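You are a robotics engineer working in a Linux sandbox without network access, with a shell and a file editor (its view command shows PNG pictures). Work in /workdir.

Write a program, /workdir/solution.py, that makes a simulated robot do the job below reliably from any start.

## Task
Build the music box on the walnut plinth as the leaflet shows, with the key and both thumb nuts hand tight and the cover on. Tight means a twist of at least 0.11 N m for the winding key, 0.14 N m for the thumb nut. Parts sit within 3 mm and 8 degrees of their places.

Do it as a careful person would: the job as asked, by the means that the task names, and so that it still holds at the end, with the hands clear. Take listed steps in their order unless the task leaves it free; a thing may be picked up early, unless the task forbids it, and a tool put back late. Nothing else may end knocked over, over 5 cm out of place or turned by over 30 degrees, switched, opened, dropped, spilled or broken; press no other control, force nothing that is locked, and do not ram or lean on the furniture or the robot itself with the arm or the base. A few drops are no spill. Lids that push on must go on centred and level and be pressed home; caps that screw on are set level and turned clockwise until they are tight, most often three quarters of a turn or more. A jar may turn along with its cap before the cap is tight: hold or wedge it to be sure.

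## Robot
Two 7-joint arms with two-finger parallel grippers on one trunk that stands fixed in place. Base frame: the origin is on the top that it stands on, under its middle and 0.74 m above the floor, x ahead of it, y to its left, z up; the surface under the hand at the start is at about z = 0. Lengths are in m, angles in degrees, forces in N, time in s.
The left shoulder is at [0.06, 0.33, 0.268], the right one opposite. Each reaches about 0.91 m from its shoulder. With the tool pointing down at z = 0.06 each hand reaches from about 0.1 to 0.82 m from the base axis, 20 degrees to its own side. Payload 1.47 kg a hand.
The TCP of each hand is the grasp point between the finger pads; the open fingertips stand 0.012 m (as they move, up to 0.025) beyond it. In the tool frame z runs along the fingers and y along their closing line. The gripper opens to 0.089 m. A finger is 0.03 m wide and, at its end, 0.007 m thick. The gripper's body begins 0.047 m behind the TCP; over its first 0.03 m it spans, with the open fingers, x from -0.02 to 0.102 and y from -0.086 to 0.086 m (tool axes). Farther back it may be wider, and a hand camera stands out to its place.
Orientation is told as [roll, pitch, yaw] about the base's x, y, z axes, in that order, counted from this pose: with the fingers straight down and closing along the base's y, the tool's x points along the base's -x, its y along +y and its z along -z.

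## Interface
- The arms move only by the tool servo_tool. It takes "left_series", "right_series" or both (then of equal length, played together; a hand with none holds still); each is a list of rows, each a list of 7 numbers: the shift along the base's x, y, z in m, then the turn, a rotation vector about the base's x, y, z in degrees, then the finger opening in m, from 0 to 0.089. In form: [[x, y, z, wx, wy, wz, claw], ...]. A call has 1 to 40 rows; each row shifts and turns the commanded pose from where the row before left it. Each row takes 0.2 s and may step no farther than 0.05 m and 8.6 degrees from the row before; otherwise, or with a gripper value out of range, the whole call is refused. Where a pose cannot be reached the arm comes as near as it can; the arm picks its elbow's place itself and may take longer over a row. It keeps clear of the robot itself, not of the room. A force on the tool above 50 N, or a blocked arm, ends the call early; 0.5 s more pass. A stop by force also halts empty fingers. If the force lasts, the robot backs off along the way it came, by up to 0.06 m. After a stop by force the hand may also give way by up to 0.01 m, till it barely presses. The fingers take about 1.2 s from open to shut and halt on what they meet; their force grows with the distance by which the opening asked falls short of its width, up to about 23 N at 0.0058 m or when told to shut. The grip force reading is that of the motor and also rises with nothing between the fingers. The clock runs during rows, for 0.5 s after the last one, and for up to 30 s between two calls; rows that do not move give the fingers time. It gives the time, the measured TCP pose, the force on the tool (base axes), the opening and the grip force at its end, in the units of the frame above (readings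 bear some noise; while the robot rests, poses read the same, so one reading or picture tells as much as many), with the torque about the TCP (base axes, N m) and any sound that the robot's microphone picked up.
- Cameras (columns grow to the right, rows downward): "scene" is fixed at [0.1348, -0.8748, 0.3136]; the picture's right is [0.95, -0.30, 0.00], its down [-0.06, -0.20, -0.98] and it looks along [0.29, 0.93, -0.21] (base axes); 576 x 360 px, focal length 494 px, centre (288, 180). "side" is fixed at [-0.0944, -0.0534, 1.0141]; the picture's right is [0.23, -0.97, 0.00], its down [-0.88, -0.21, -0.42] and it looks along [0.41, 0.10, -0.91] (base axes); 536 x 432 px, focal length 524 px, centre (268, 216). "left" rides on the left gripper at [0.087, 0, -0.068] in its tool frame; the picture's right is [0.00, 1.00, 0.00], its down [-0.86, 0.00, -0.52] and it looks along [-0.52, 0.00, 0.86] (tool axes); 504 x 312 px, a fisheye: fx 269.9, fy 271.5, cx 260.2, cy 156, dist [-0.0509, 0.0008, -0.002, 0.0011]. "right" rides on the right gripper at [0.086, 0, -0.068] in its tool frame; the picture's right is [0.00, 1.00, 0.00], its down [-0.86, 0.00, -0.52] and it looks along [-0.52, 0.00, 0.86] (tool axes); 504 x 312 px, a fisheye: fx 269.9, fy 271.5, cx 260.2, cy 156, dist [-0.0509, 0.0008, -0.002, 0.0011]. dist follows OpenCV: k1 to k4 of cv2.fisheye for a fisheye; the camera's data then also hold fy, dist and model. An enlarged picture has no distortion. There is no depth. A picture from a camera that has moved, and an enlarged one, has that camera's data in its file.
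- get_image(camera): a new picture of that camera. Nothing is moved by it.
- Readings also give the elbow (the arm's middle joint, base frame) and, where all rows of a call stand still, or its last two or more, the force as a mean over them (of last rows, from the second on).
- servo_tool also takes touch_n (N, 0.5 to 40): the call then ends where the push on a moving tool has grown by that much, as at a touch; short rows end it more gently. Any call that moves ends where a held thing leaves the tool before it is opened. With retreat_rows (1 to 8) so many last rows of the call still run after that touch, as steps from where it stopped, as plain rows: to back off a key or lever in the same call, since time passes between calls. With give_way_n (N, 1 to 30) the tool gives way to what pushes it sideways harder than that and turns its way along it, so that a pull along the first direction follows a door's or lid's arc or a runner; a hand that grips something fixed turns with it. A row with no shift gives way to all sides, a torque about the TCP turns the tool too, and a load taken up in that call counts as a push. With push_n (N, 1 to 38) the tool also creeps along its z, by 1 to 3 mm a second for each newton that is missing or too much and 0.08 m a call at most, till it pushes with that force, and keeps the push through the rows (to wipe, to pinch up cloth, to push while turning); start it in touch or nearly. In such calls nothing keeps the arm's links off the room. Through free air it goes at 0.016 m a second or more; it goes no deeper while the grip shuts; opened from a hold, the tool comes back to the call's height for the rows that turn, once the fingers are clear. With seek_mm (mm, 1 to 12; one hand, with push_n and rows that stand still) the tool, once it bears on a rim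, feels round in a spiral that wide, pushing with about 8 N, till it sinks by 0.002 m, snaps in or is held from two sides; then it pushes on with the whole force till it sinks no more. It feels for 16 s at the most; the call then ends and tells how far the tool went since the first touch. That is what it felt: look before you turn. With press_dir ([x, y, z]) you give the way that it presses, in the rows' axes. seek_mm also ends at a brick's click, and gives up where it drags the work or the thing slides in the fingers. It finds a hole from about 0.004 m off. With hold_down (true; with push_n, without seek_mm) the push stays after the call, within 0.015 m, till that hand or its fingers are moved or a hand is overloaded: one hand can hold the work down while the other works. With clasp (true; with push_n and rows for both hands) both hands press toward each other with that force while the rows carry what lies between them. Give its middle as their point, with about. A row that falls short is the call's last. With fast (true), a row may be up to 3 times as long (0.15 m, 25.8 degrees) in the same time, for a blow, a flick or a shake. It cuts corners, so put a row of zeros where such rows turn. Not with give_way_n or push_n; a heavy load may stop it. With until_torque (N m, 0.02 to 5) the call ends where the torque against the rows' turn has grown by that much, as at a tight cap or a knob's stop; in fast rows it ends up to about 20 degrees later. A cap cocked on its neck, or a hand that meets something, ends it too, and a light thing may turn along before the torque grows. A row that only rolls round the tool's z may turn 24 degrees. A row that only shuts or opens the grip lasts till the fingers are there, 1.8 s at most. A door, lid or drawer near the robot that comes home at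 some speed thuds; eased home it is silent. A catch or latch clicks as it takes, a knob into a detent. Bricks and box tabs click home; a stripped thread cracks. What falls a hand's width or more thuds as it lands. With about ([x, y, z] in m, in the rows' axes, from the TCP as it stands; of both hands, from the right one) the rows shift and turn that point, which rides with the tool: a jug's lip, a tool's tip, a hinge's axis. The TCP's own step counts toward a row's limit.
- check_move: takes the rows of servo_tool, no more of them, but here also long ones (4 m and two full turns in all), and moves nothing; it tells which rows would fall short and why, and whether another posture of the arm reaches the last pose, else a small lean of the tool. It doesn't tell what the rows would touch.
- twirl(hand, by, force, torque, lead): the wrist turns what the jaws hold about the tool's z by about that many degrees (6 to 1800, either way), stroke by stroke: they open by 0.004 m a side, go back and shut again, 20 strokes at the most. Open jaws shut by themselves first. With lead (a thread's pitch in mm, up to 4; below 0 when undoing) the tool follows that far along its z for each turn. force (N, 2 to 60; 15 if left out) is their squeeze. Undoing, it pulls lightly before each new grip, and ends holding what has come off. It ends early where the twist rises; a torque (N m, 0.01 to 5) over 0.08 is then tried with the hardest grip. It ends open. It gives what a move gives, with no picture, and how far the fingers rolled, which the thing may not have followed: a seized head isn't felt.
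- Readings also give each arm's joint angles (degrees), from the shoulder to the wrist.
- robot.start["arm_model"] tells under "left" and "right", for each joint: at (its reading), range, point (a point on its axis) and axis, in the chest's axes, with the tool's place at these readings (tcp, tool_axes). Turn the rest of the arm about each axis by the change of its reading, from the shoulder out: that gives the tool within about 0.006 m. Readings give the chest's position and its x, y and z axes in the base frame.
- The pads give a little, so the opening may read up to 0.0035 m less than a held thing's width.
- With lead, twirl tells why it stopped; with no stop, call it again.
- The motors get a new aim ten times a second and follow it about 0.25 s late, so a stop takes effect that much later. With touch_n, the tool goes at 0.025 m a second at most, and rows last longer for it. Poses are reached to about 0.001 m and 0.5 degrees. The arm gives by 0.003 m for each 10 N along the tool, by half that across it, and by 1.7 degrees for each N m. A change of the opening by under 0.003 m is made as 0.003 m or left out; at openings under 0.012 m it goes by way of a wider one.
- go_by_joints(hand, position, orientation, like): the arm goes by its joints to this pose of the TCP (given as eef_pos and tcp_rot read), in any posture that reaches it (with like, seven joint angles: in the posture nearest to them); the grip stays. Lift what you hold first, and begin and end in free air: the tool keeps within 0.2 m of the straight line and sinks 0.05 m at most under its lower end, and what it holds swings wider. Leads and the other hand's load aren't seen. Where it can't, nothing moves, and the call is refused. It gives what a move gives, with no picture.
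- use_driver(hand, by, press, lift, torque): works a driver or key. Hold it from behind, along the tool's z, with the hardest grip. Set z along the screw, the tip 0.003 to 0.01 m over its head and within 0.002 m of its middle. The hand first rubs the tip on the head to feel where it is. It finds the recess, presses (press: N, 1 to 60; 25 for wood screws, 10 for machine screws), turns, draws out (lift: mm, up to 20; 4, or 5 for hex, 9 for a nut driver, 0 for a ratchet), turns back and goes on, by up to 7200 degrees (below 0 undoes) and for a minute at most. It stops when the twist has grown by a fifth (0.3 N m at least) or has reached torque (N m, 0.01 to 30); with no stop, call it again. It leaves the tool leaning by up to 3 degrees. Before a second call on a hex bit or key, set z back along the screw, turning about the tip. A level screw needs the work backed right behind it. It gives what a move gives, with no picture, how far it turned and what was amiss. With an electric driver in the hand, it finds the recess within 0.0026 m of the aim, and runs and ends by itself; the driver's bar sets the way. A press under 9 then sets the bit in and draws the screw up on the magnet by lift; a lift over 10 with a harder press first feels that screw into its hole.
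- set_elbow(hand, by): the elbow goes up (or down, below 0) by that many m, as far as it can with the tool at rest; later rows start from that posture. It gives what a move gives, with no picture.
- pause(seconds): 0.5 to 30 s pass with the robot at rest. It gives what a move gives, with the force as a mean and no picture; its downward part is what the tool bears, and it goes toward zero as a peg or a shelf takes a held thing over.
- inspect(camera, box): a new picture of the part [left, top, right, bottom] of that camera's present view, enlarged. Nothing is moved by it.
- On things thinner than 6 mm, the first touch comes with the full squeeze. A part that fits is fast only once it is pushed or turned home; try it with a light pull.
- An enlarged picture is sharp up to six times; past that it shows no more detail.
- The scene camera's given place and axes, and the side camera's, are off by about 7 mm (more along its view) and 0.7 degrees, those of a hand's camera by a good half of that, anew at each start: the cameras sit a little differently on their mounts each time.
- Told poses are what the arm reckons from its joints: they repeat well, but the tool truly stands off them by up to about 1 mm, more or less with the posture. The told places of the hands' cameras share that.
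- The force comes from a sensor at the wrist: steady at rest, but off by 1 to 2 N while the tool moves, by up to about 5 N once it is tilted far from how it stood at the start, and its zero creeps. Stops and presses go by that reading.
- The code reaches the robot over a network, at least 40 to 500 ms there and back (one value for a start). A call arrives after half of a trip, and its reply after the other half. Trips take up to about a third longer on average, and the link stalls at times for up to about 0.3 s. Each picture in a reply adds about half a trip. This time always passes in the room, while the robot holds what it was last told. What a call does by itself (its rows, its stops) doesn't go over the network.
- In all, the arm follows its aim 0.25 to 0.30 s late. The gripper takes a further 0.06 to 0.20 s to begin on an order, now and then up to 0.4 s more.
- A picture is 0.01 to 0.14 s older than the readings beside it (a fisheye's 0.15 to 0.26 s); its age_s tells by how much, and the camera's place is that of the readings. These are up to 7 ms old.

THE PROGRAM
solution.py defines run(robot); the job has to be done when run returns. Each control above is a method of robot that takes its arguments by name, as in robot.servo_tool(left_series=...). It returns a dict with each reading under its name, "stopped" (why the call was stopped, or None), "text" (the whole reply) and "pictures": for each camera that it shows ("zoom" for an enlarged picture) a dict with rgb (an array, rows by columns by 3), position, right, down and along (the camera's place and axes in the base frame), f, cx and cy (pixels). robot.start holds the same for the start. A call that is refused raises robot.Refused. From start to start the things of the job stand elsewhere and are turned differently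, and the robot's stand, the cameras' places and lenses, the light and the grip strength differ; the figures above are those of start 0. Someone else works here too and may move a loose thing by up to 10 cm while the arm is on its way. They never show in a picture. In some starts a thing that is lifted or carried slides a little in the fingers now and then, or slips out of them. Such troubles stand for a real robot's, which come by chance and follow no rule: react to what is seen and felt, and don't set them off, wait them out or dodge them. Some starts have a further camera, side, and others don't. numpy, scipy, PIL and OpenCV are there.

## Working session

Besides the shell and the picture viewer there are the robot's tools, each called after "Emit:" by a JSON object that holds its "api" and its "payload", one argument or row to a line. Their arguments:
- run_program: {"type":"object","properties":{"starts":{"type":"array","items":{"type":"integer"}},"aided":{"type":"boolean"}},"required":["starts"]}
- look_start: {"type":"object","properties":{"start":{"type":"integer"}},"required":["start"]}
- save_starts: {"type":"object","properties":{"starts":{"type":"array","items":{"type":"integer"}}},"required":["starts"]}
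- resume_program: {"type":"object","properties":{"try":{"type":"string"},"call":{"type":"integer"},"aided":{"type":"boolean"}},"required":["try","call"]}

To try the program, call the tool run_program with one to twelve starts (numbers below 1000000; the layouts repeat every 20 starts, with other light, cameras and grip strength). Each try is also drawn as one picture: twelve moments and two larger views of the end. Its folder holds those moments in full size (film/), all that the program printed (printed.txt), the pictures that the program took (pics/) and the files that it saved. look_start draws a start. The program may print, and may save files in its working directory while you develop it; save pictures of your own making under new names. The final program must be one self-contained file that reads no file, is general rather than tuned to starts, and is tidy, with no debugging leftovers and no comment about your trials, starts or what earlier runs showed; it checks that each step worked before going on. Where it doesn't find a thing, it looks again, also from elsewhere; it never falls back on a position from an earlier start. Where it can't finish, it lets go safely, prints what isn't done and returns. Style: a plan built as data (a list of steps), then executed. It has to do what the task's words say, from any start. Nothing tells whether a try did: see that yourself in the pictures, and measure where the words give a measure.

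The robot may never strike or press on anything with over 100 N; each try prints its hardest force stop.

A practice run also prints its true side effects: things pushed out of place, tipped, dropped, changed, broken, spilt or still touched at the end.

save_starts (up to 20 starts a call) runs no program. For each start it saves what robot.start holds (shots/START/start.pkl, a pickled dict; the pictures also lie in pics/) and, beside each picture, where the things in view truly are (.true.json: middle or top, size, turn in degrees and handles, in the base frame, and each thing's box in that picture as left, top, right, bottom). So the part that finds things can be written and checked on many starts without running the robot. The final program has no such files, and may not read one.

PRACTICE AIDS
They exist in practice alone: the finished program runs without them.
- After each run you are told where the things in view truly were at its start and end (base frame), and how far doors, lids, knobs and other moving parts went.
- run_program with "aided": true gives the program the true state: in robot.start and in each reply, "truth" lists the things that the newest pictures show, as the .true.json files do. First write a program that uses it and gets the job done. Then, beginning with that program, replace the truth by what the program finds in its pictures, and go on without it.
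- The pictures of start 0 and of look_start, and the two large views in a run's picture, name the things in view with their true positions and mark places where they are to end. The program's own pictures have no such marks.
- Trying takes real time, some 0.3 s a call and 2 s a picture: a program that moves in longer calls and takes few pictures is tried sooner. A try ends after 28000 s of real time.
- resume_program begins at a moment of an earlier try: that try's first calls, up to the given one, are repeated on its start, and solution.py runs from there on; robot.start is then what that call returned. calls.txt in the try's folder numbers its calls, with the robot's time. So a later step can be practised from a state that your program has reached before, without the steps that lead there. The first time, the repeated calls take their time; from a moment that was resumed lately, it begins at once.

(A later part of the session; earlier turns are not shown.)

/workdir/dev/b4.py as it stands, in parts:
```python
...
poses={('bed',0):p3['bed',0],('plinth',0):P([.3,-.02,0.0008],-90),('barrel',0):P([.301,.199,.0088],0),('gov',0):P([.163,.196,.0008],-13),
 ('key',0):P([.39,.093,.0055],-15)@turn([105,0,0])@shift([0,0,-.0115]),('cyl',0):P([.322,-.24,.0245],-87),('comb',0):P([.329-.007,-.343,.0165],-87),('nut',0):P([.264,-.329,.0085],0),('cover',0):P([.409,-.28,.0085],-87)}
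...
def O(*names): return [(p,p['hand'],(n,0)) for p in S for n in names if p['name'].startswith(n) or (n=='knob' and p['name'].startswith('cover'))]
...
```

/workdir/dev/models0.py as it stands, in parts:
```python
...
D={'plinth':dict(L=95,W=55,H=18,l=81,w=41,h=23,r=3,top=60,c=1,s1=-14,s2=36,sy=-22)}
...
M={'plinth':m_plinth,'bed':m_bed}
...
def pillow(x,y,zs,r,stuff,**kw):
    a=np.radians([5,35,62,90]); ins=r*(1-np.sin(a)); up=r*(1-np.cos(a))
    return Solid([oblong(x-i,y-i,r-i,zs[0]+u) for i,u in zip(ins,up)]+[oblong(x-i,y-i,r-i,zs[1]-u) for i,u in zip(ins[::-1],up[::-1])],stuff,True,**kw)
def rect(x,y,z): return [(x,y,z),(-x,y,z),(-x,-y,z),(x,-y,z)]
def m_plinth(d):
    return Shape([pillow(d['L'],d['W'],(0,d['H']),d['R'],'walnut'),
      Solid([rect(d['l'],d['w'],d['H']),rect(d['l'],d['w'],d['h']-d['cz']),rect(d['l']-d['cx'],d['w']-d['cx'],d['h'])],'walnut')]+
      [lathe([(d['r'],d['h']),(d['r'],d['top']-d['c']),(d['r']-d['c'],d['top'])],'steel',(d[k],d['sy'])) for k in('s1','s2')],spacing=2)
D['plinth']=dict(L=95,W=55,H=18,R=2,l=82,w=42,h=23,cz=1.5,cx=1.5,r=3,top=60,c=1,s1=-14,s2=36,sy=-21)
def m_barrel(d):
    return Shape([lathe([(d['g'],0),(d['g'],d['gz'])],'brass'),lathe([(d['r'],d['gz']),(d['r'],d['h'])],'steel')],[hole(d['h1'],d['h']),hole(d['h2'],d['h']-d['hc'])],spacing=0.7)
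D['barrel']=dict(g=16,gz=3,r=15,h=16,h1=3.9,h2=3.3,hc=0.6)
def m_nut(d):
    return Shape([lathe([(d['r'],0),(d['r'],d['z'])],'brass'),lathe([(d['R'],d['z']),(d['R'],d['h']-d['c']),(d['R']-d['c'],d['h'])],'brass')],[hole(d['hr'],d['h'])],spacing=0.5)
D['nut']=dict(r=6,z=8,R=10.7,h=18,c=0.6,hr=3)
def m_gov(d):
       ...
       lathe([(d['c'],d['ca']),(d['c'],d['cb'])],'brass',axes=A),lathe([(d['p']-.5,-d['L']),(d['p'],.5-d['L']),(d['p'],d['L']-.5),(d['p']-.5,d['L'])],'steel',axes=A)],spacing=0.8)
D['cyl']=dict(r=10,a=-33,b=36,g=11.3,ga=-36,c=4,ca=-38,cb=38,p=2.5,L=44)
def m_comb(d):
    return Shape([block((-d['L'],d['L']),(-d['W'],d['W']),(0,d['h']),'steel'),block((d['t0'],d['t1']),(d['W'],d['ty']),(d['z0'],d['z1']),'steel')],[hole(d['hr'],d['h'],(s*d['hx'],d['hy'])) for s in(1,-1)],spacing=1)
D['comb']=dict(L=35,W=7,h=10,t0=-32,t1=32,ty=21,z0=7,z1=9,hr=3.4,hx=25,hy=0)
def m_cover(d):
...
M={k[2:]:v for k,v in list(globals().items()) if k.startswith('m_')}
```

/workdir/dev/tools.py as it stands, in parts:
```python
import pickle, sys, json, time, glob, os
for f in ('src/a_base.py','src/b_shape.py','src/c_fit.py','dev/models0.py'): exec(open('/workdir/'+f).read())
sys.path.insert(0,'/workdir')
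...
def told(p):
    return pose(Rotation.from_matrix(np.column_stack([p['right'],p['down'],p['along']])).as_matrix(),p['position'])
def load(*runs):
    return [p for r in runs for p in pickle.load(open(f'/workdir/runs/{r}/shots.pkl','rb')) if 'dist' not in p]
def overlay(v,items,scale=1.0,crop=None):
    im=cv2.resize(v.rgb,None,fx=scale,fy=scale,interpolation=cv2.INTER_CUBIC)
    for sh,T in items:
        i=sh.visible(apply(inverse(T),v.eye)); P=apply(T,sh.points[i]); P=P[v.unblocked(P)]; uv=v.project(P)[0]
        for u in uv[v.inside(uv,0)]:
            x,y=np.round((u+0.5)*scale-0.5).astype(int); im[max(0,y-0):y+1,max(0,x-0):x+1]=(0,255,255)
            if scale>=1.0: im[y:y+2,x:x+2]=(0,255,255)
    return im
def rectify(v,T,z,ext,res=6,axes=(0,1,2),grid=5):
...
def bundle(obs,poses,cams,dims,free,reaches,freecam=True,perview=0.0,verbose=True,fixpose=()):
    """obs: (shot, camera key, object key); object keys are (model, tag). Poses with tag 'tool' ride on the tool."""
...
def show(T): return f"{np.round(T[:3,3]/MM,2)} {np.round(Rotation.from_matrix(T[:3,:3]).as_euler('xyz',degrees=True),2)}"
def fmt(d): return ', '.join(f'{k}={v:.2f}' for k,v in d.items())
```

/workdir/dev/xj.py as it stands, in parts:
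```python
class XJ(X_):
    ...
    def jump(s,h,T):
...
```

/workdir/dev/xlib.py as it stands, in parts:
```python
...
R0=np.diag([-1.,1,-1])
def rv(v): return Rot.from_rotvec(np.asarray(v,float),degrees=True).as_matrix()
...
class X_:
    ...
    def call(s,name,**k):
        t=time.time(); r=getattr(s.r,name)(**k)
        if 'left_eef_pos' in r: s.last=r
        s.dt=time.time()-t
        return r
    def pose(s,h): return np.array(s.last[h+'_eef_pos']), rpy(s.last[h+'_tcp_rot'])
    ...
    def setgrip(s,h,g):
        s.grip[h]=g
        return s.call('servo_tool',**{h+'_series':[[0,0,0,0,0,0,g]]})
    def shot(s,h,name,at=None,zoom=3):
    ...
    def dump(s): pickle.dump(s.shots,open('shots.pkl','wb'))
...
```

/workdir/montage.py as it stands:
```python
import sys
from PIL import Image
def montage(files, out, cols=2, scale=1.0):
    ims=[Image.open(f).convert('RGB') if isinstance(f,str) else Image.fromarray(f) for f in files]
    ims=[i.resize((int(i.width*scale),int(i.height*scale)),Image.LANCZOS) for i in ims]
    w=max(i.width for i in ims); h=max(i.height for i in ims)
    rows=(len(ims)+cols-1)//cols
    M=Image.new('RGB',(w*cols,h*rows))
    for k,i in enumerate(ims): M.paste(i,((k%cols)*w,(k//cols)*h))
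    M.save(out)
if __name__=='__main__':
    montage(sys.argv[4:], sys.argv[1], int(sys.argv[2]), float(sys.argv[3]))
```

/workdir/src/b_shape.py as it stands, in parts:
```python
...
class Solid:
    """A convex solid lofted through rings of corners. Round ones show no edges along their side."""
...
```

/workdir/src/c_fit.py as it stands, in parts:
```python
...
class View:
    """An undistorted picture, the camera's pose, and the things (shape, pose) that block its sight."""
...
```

View /tmp/m1.png

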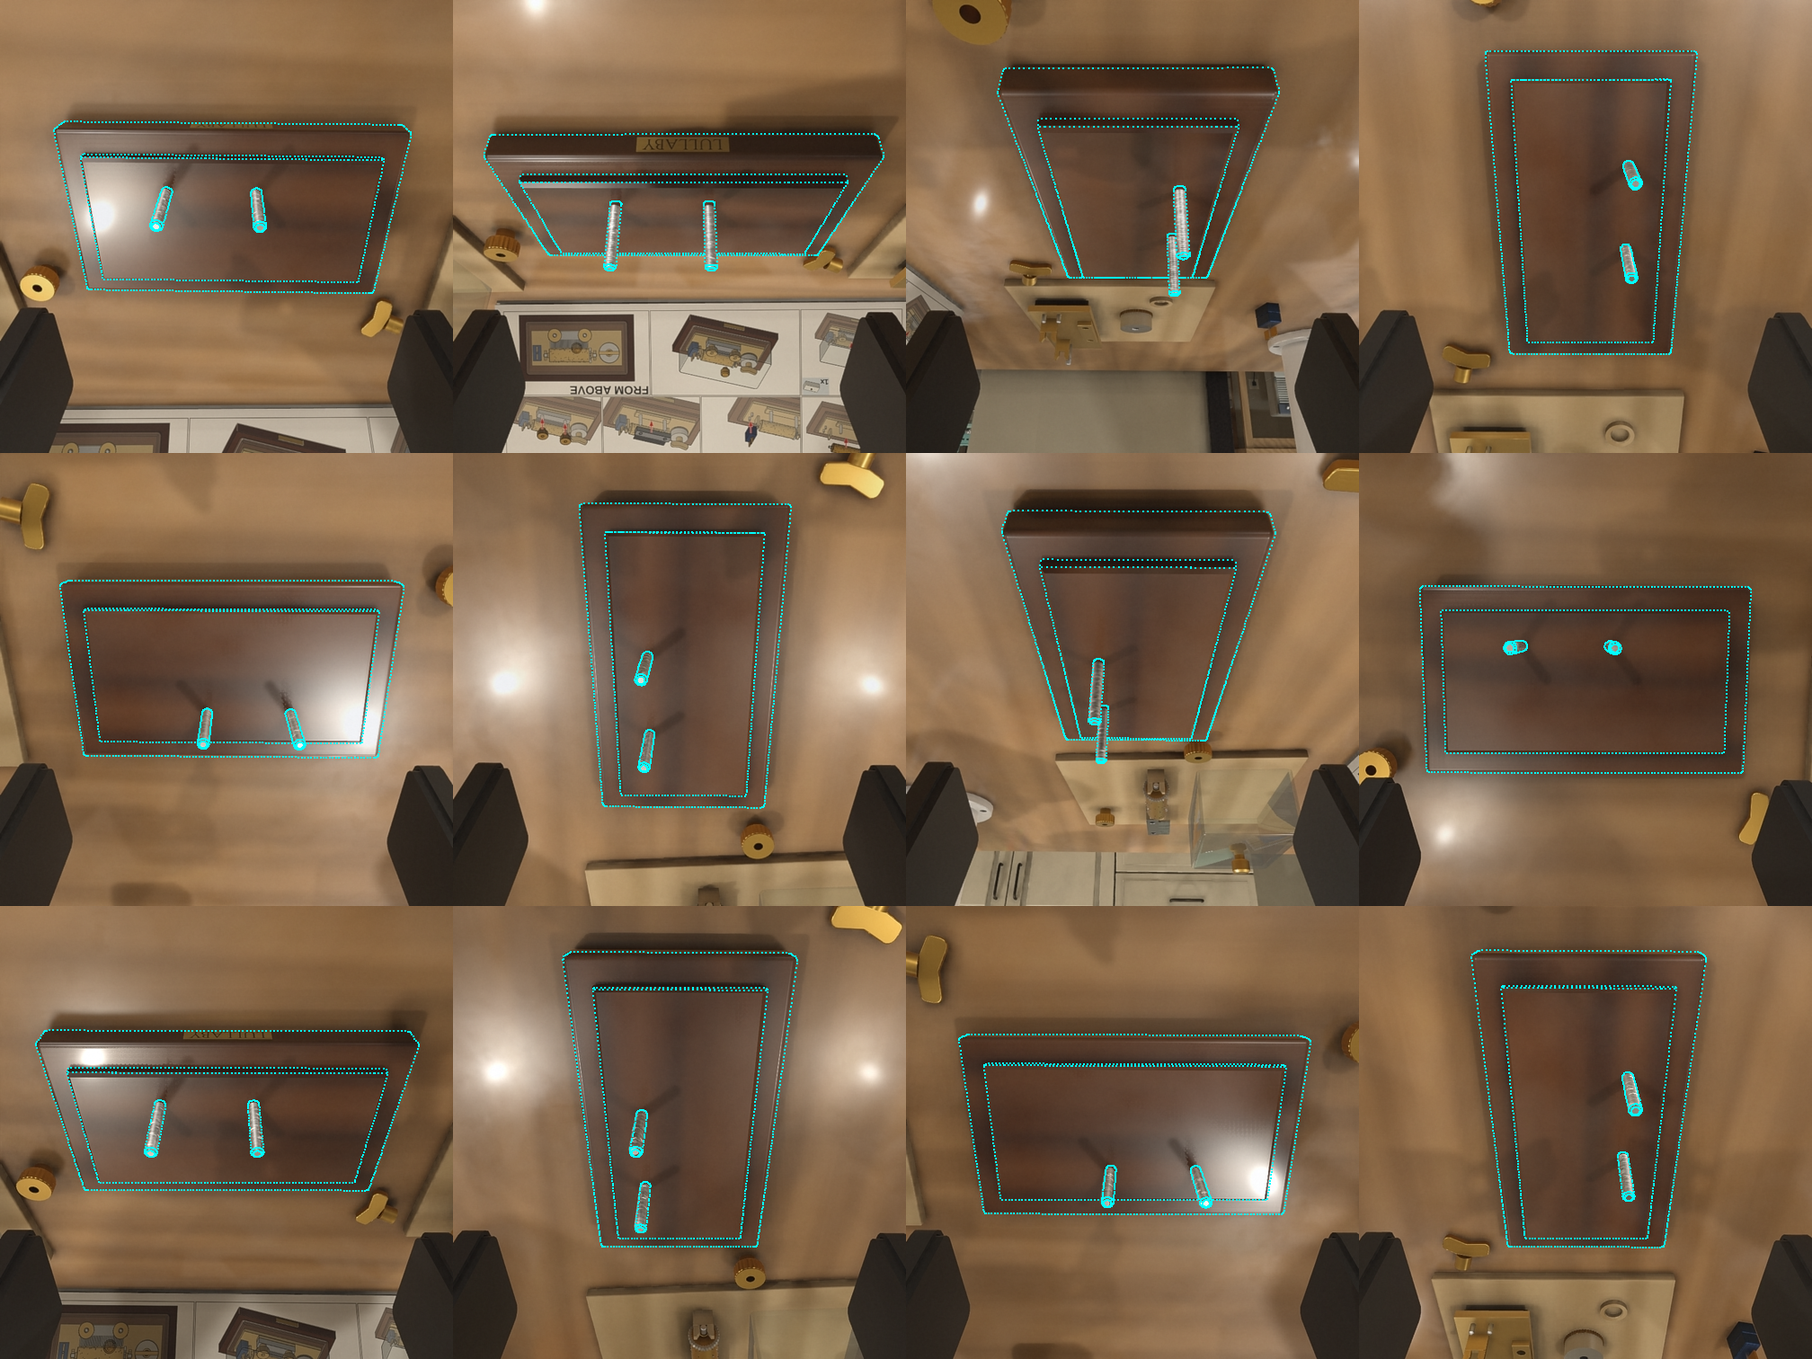

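View /tmp/m2.png

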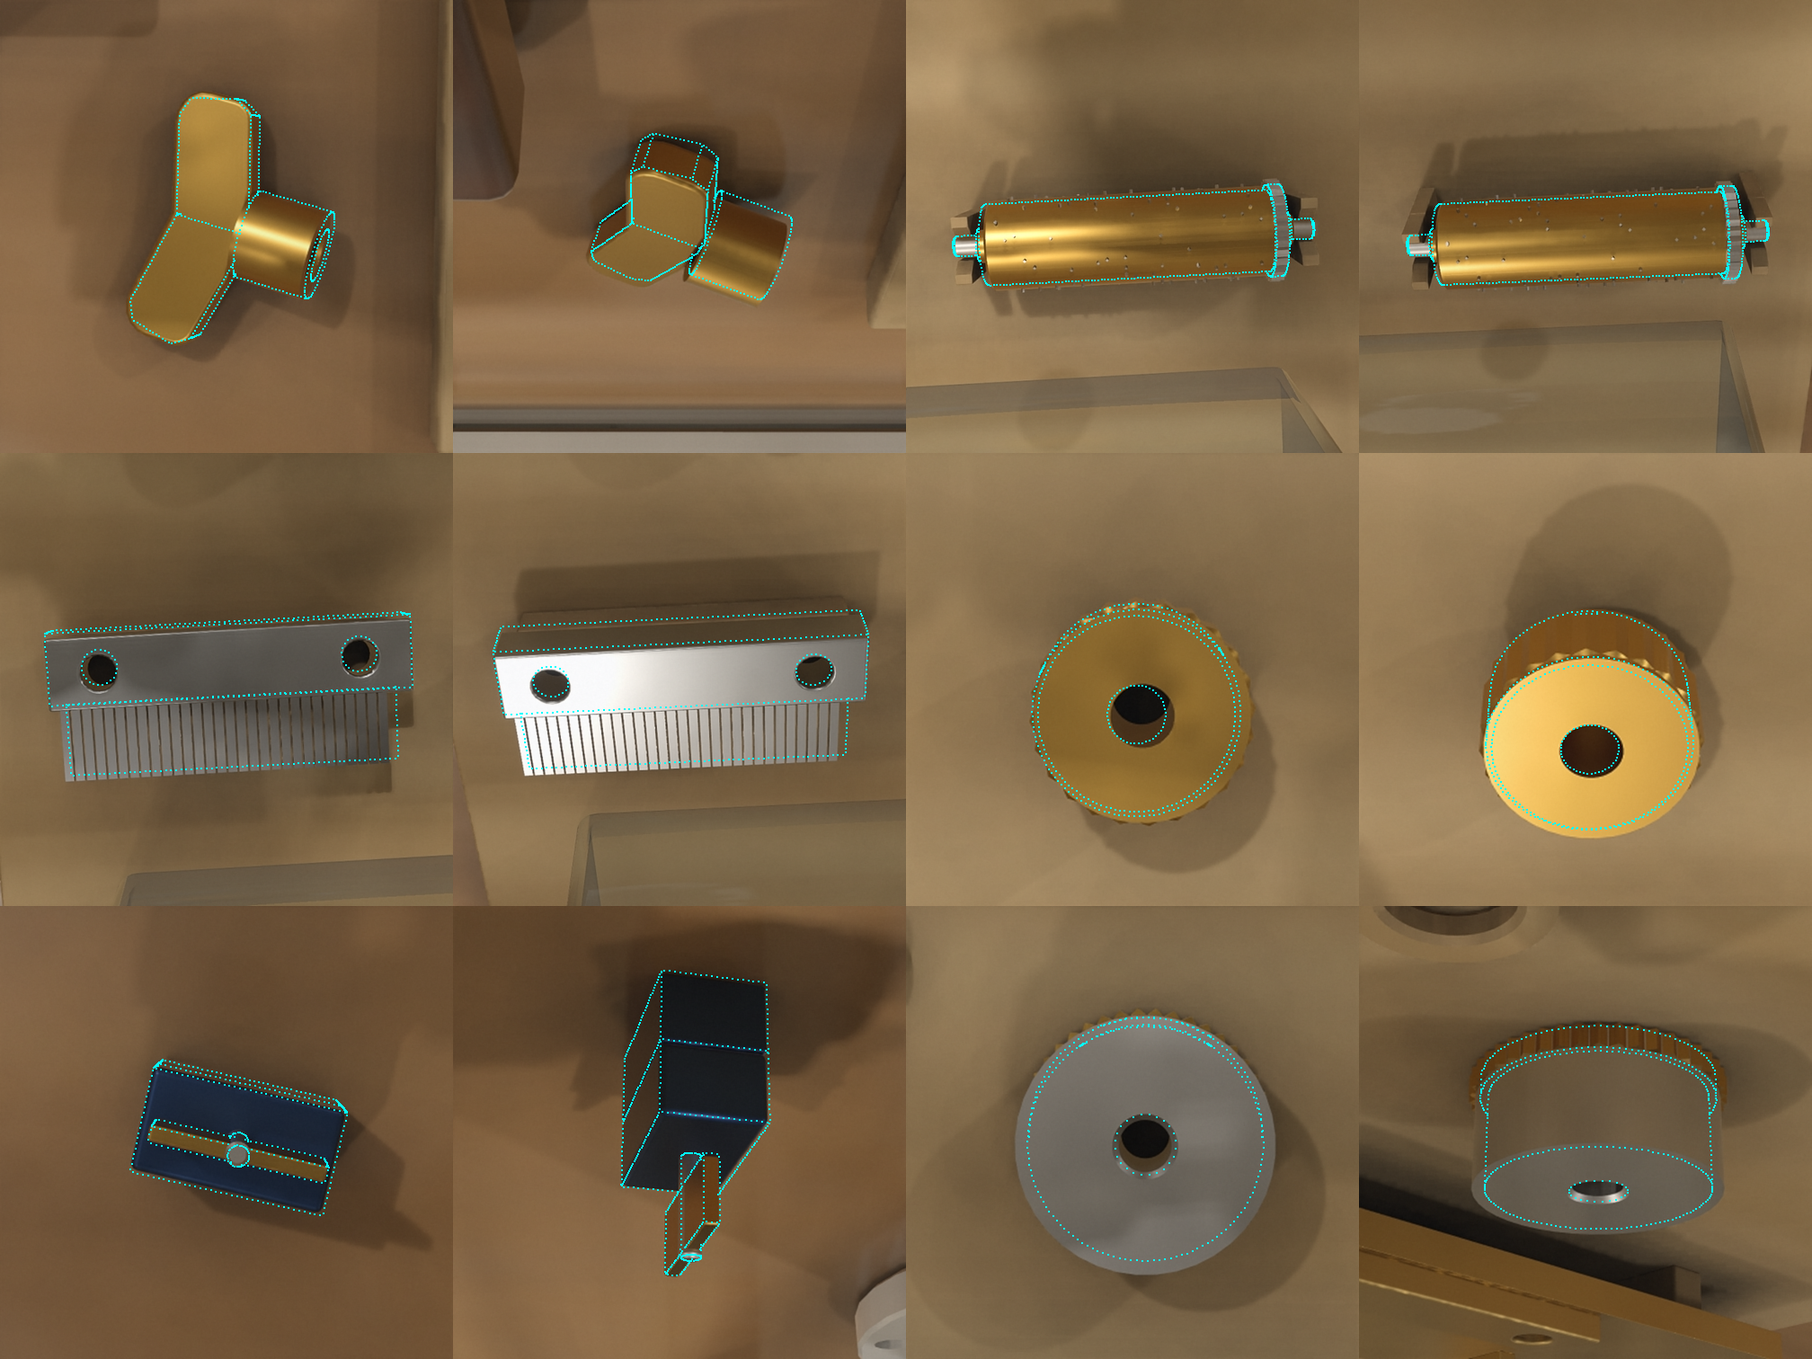

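```bash
cd /workdir; python3 - <<'EOF'
s=open('dev/models0.py').read()
s=s.replace("pillow(d['L'],d['W'],(0,d['H']),d['R'],'walnut')","pillow(d['L'],d['W'],(d['Z'],d['H']),d['R'],'walnut')")
s=s.replace("Solid([rect(d['l'],d['w'],d['H']),rect(d['l'],d['w'],d['h']-d['cz']),rect(d['l']-d['cx'],d['w']-d['cx'],d['h'])],'walnut')","Solid([rect(d['l'],d['w'],d['H']),rect(d['l']-d['cx'],d['w']-d['cx'],d['h'])],'walnut')")
s=s.replace("dict(L=95,W=55,H=18,R=2,l=82,w=42,h=23,cz=1.5,cx=1.5,","dict(L=95,W=55,Z=2.5,H=17.5,R=2,l=81.5,w=41.5,h=22,cx=1,")
s=s.replace("dict(g=16,gz=3,r=15,","dict(g=17.3,gz=3,r=16.5,").replace("R=10.7,h=18,c=0.6,hr=3)","R=11.3,h=18,c=0.4,hr=3.3)").replace("dict(r=10,a=-33","dict(r=11,a=-33").replace("g=11.3,","g=12.2,").replace("t0=-32,t1=32,ty=21","t0=-32,t1=30.5,ty=21")
open('dev/models0.py','w').write(s)
EOF
cat > dev/b5.py <<'EOF'
__name__='x'
exec(open('/workdir/dev/b4.py').read())
cams=pickle.load(open('/tmp/b4.pkl','rb'))[1]
names=('plinth','bed','key','cyl','comb','nut','gov','barrel','knob')
V=bundle(O(*names),poses,cams,D,{},[3,2,1.5,1.5,1],verbose=False)
free={n:[k for k in D[n] if k not in dict(plinth='L W r c s1 s2 sy top',key='z0 x0',nut='h',gov='h',barrel='h',comb='h',cyl='L',knob='L W R e top')[n].split()] for n in names if n!='bed'}
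V=bundle(O(*names),poses,cams,D,free,[1.5,1.5,1,1,1,.7,.7,.5,.5],perview=0.3)
for n in names: print(n,show(poses[n,0]),'\n   ',fmt(D[n]))
print([show(T) for T in cams.values()])
ims=[]
for n,k in (('key',4),('cyl',2),('comb',2),('nut',1),('gov',1),('barrel',1),('knob',1)):
    for p,c,o in O(n)[1:1+k]: ims.append(overlay(V[id(p)],[(M[n](D[n]),poses[o])]))
montage(ims,'/tmp/m2.png',4,0.9)
pickle.dump((poses,cams,D),open('/tmp/b5.pkl','wb'))
EOF
time python3 dev/b5.py
```

```text
reach 0.0015 rms 0.149 inl 0.67
reach 0.0015 rms 0.145 inl 0.67
reach 0.001 rms 0.135 inl 0.65
reach 0.001 rms 0.136 inl 0.65
reach 0.001 rms 0.139 inl 0.65
reach 0.0007 rms 0.134 inl 0.63
reach 0.0007 rms 0.134 inl 0.63
reach 0.0005 rms 0.132 inl 0.60
reach 0.0005 rms 0.132 inl 0.60
plinth [299.95 -19.91   0.67] [  0.27  -0.01 -89.99] 
    L=95.00, W=55.00, Z=3.24, H=17.49, R=2.47, l=80.26, w=40.34, h=22.37, cx=-0.76, r=3.00, top=60.00, c=1.00, s1=-14.00, s2=36.00, sy=-21.00
bed [372.97 219.81  17.66] [  0.09   0.06 -90.01] 
    L=75.00, W=29.00, t=6.00, l0=-24.00, l1=46.00, ly0=-28.00, ly1=-14.00, lz=10.80, ar=3.00, top=30.00, ac=1.00, ax=-54.00, ay=8.00, pr=2.00, pz=14.00, pc=1.00, px=66.00, py0=1.00, py1=15.00, f0=-30.00, f1=52.00, ft=2.00, fy=12.00, z1=19.00, z2=25.00, z3=29.00, fa=8.00, fb=3.00, fc=5.60, hr=3.40, h0=-14.00, h1=36.00, hy=-21.00
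key [392.73 103.11   9.39] [105.26  -0.11 -14.98] 
    r=6.00, hz=10.08, z0=10.00, x0=2.00, x1=16.18, z1=12.81, x2=16.68, z2=15.22, x3=16.50, z3=21.15, x4=13.38, z4=22.90, z5=19.73, t=2.34, hr=3.89
cyl [ 322.27 -239.59   24.42] [ -6.44  -0.16 -86.51] 
    r=10.77, a=-31.99, b=34.55, g=12.37, ga=-35.10, c=2.69, ca=-37.17, cb=38.37, p=2.51, L=44.00
comb [ 323.02 -342.74   16.69] [  2.48  -0.08 -86.54] 
    L=34.84, W=6.81, h=10.00, t0=-29.87, t1=30.92, ty=20.70, z0=9.27, z1=9.30, hr=3.56, hx=25.04, hy=0.09
nut [ 264.24 -328.51    8.65] [-0.05  0.02  7.03] 
    r=6.54, z=7.95, R=11.05, h=18.00, c=-0.00, hr=3.24
gov [163.05 195.94   1.05] [  0.12   0.07 -13.27] 
    a=6.86, b=12.83, z1=9.96, z2=19.28, r=1.49, h=34.00, t=0.97, v=10.90, v0=23.96, v1=32.60
barrel [301.12 198.92   8.92] [ 0.05 -0.16 -2.42] 
    g=16.58, gz=2.97, r=16.55, h=16.00, h1=4.17, h2=3.30, hc=0.60
knob [ 409.19 -279.29    8.59] [  0.12  -0.12 -86.43] 
    L=85.00, W=45.00, R=3.00, H=60.06, e=1.00, s=4.80, k0=66.71, k=8.87, top=77.00, c=1.94
['[-0.21  0.24  1.61] [ 0.26 -0.51 -0.26]', '[-1.48 -2.58  7.19] [ 0.06  0.23 -0.2 ]']
real	0m12.489s
user	0m10.542s
sys	0m1.994s
```

View /tmp/m2.png

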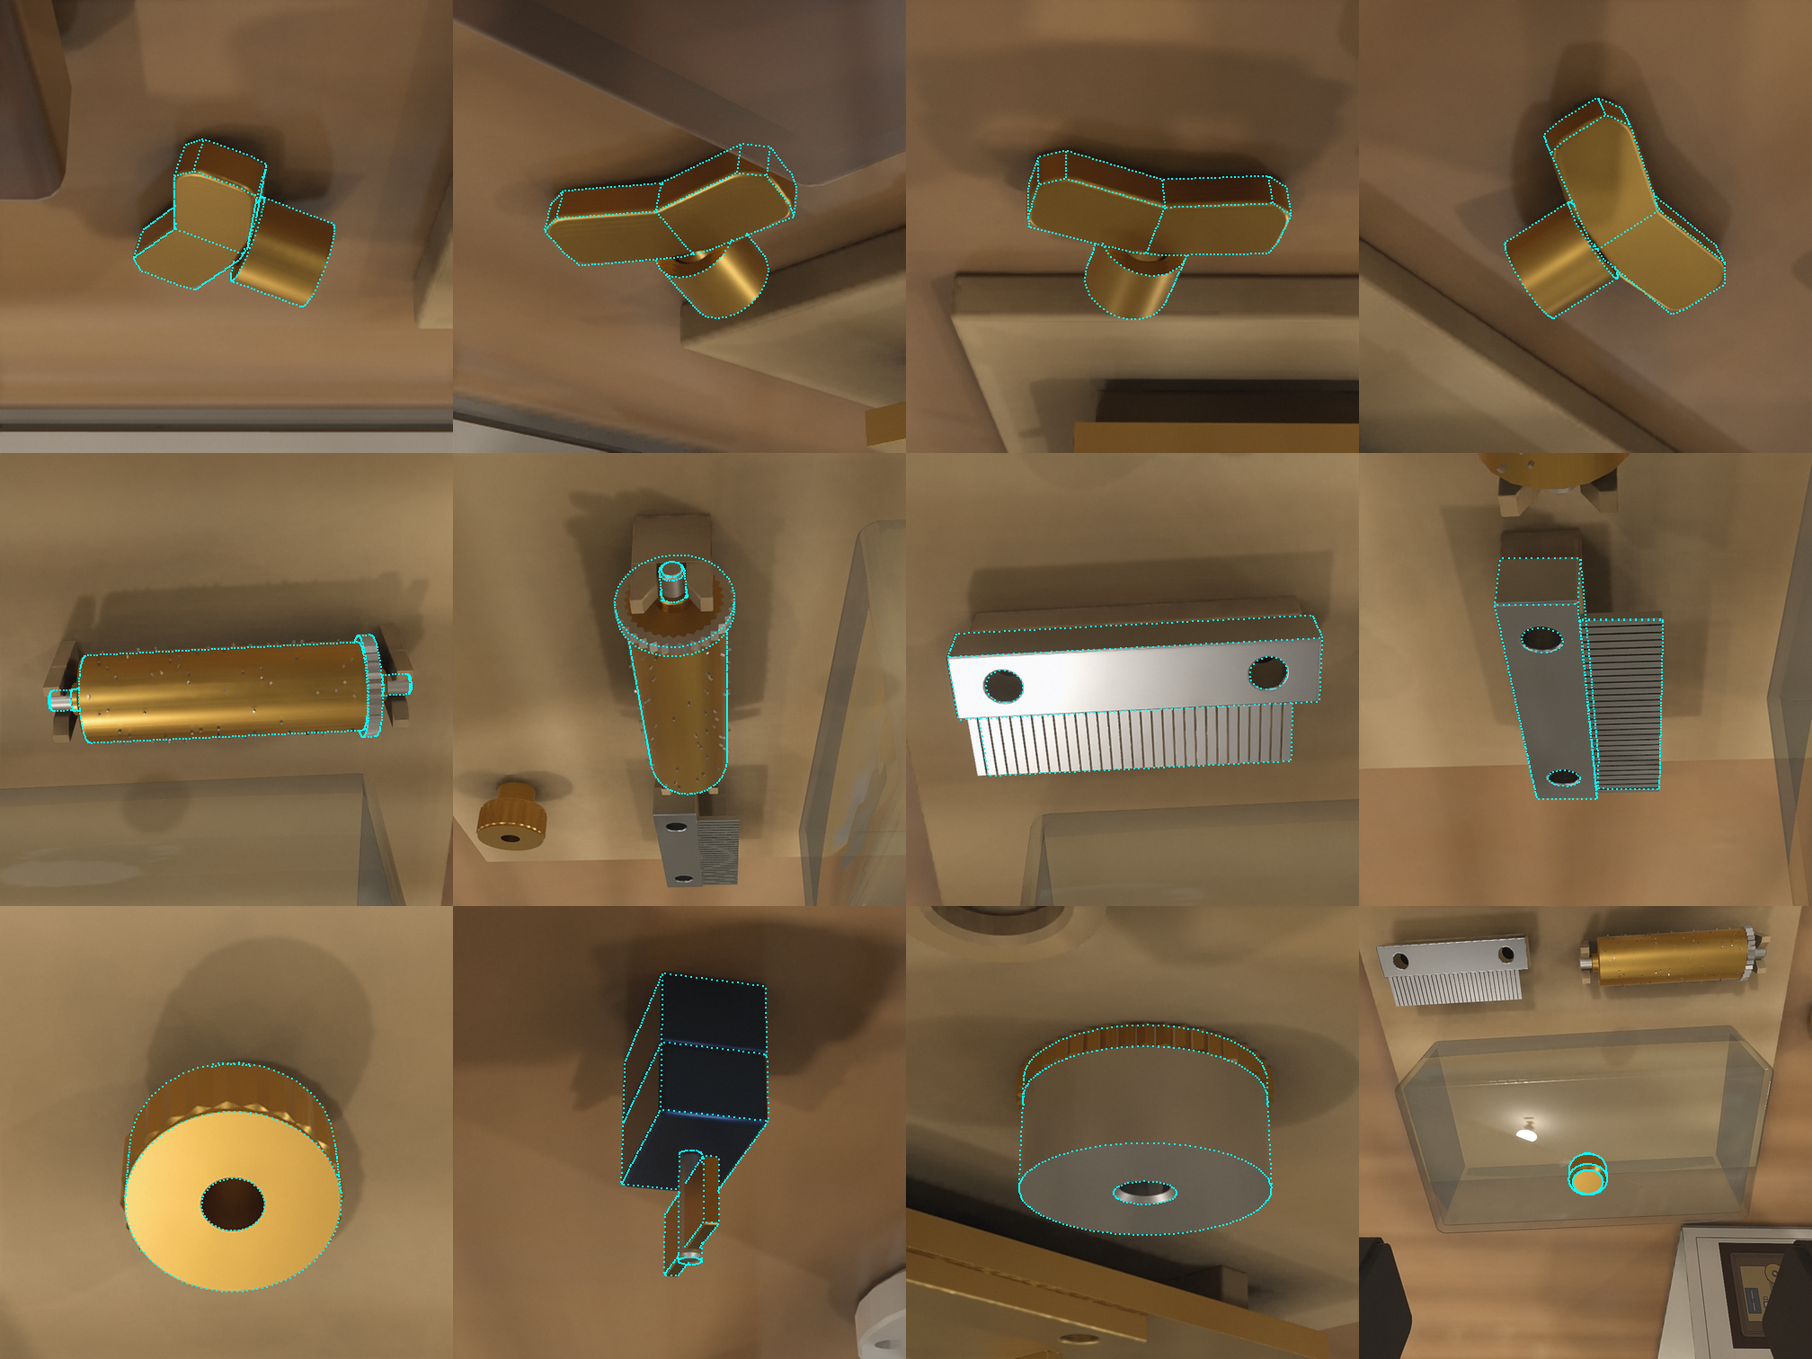

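```bash
cd /workdir; cat > dev/b6.py <<'EOF'
__name__='x'
exec(open('/workdir/dev/b4.py').read())
poses,cams,D=pickle.load(open('/tmp/b5.pkl','rb'))
def V(name):
    p=[p for p in S if p['name']==name][0]; return View(p,told(p)@cams[p['hand']])
ims=[rectify(V('comb_r_0_25'),poses['comb',0],9.3,(-40,40,-12,25),res=11),
 rectify(V('cyl_r_0_25'),poses['cyl',0],0,(-48,48,-16,16),res=9),
 rectify(V('cover_r_0_25'),poses['knob',0],60,(-95,95,-55,55),res=4.6),
 rectify(V('cover_r_0_25'),poses['knob',0],0,(-95,95,-55,55),res=4.6),
 rectify(V('cover_r_-90_-25'),poses['knob',0],-85,(-55,55,-5,80),res=6,axes=(2,0,1)),
 rectify(V('plinth_l_270_-25'),poses['plinth',0],-81,(-60,60,-5,40),res=7,axes=(2,0,1))]
montage(ims,'/tmp/m2.png',2,1)
EOF
time python3 dev/b6.py
```

```text
real	0m1.601s
user	0m1.616s
sys	0m0.132s
```

View /tmp/m2.png

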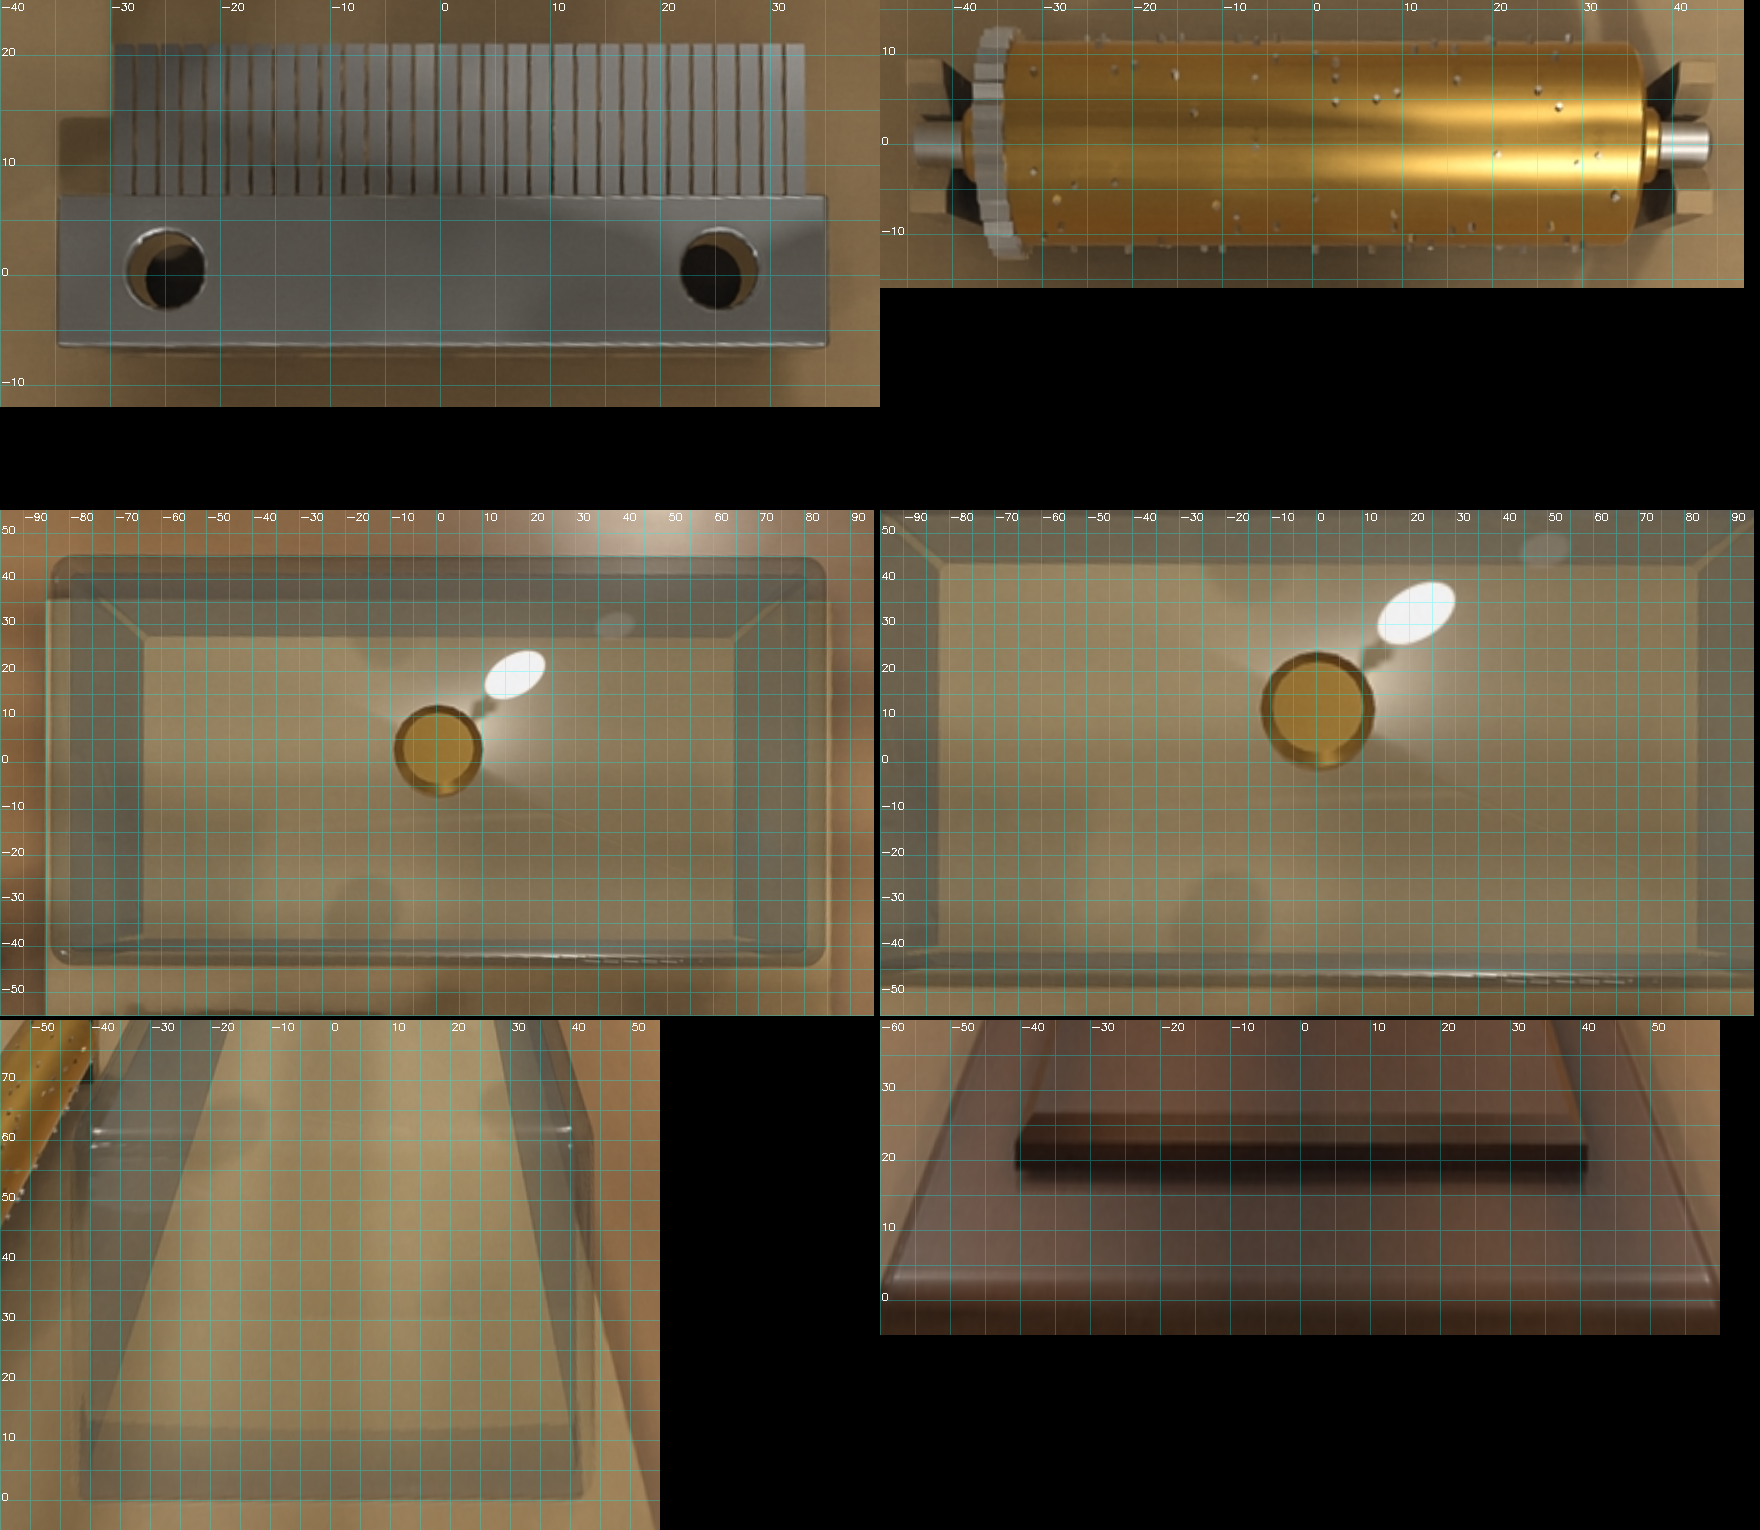

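```bash
cd /workdir; cat > dev/e4.py <<'EOF'
def run(robot):
    x=XJ(robot)
    try: main(x,robot)
    finally: x.dump()
def main(x,robot):
    sc=robot.start['pictures']['scene']; e=np.array(sc['position']); al=np.array(sc['along'])
    print(e,al,sc['f'])
    p=np.array([0.27,-0.47,0.2]); d=p-e; head=np.degrees(np.arctan2(d[1],d[0])); print(head,np.linalg.norm(d))
    def scene(name,at,half):
        c=np.array([sc['right'],sc['down'],sc['along']])@(at-e); u=sc['cx']+sc['f']*c[0]/c[2]; v=sc['cy']+sc['f']*c[1]/c[2]; w=sc['f']*half/c[2]
        r=x.call('inspect',camera='scene',box=[float(max(0,u-w)),float(max(0,v-w)),float(u+w),float(v+w)]); q=dict(r['pictures']['zoom'])
        q.update(name=name,hand='scene',tcp=x.pose('right'),width=x.last['right_grip_width']); x.shots.append(q); Image.fromarray(q['rgb']).save(name+'.png')
    for k,yaw in enumerate((head-90,head-180,head-270,head-360)):
        if not x.jump('right',pose(rv([0,0,yaw])@R0,p)): continue
        for g in ((0.089,0.034,0.0) if k%2==0 else (0.089,0.058,0.034,0.02,0.0)):
            x.setgrip('right',g); x.call('pause',seconds=0.5); print(g,x.last['right_grip_width'])
            scene(f'f{k}_{int(g*1000)}',p+[0,0,0.02],0.07)
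            if g==0.089: scene(f'g{k}',p+[0,0,0.07],0.14)
    x.jump('right',pose(R0,[0.3,-0.15,0.22]))
    for h in('left','right'):
        for g in (0.089,0.06,0.034,0.02,0.005):
            x.setgrip(h,g); x.call('pause',seconds=0.5); tp,tR=x.pose(h)
            x.shot(h,f'own_{h[0]}_{int(g*1000)}',tp+tR@[0,0,0.0],1.5)
EOF
cat src/a_base.py src/d_arm.py dev/xlib.py dev/xj.py dev/e4.py > solution.py
```

```text
(no output)
```

Emit:
{"api": "run_program", "payload": {
  "starts": [15],
  "aided": true
}}

```text
start 15: the program ran to its end; ended at 124 s after 87 calls; force stops 0; side effects: none; picture: runs/008_start15/film.png
truly, at the start (base frame, m): walnut plinth middle [0.3, -0.02, 0.03], turned -90.0 degrees; bedplate middle [0.373, 0.22, 0.032], turned -90.0 degrees; spring barrel middle [0.301, 0.199, 0.016], turned -13.0 degrees; pinned cylinder middle [0.322, -0.24, 0.024], turned -87.0 degrees; fan governor middle [0.163, 0.196, 0.017], turned -13.0 degrees; steel comb middle [0.329, -0.343, 0.021], turned -87.0 degrees; clear cover middle [0.409, -0.28, 0.047], turned -87.0 degrees; winding key middle [0.39, 0.093, 0.005], turned -15.0 degrees; thumb nut middle [0.353, -0.147, 0.009], turned 67.0 degrees; thumb nut middle [0.264, -0.329, 0.017], turned -87.0 degrees; movement board middle [0.325, 0.22, 0.009], turned -90.0 degrees; music box leaflet middle [0.59, 0.0, 0.133], turned -88.0 degrees; cover board middle [0.347, -0.284, 0.016], turned -87.0 degrees; pen pot middle [0.65, 0.48, 0.049], turned -70.0 degrees
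truly, at the end (base frame, m): walnut plinth middle [0.3, -0.02, 0.03], turned -90.0 degrees; bedplate middle [0.373, 0.22, 0.032], turned -90.0 degrees; spring barrel middle [0.301, 0.199, 0.016], turned -13.0 degrees; pinned cylinder middle [0.322, -0.24, 0.024], turned -87.0 degrees; fan governor middle [0.163, 0.196, 0.017], turned -13.0 degrees; steel comb middle [0.329, -0.343, 0.021], turned -87.0 degrees; clear cover middle [0.409, -0.28, 0.047], turned -87.0 degrees; winding key middle [0.39, 0.093, 0.005], turned -15.0 degrees; thumb nut middle [0.353, -0.147, 0.009], turned 67.0 degrees; thumb nut middle [0.264, -0.329, 0.017], turned -87.0 degrees; cover board middle [0.347, -0.284, 0.016], turned -87.0 degrees; movement board middle [0.325, 0.22, 0.009], turned -90.0 degrees; music box leaflet middle [0.59, 0.0, 0.133], turned -88.0 degrees; pen pot middle [0.65, 0.48, 0.049], turned -70.0 degrees
[ 0.2227 -0.8566  0.4809] [ 0.0797  0.8991 -0.4304] 460.0
83.02460446701146 0.48021001655525686
jump right dq [-96. -18.  24.  33.  11. -13. 291.] miss [-2.3 -0.1  1.9  0.1  1.6 -0.1 -1.4] [ 0.3  0.1 -0.1] t 6.7 real 3.7 None | chest axes: [[1.0, 0.0, 0.0], [0.0, 1.0, 0.0], [0.0, 0.0, 1.0]]
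0.089 0.0888
0.034 0.0336
0.0 0.0
jump right dq [   2.    0.   -2.   -0.   -2.    0. -269.] miss [ 2.5 -0.1 -2.1  0.  -1.8  0.1  1.5] [ 0.   0.3 -0.2] t 7.2 real 4.5 None | chest axes: [[1.0, 0.0, 0.0], [0.0, 1.0, 0.0], [0.0, 0.0, 1.0]]
0.089 0.0885
0.058 0.0577
0.034 0.0336
0.02 0.0196
0.0 0.0
jump right dq [-3.  0.  2. -0.  2.  0. 88.] miss [-0.2  0.   0.4 -0.1  0.1  0.1  0.2] [0.3 0.3 0.2] t 3.7 real 2.3 None | chest axes: [[1.0, 0.0, 0.0], [0.0, 1.0, 0.0], [0.0, 0.0, 1.0]]
0.089 0.0888
0.034 0.0339
0.0 0.0
jump right dq [ 0. -0. -0.  0. -0.  0. 90.] miss [-0.2  0.   0.2  0.  -0.1 -0.   0.2] [ 0.2  0.1 -0.2] t 3.7 real 2.1 None | chest axes: [[1.0, 0.0, 0.0], [0.0, 1.0, 0.0], [0.0, 0.0, 1.0]]
0.089 0.0888
0.058 0.058
0.034 0.0339
0.02 0.0199
0.0 0.0
jump right dq [  71.   11.   -0.  -10.    0.   -1. -207.] miss [ 1.7 -0.1 -1.5  0.1 -0.8  0.   0.8] [-0.2  0.7  0. ] t 6.0 real 3.6 None | chest axes: [[1.0, 0.0, 0.0], [0.0, 1.0, 0.0], [0.0, 0.0, 1.0]]
```

```bash
cd /workdir/runs/008_start15; python3 ../../montage.py /tmp/m.png 4 0.8 g0.png g1.png g2.png g3.png f0_89.png f0_34.png f0_0.png f2_34.png f1_89.png f1_58.png f1_20.png f1_0.png; python3 ../../montage.py /tmp/m2.png 3 1 own_l_89.png own_l_60.png own_l_34.png own_l_20.png own_l_5.png own_r_20.png; python3 -c "
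from PIL import Image; print(Image.open('g0.png').size)"
```

```text
(576, 360)
```

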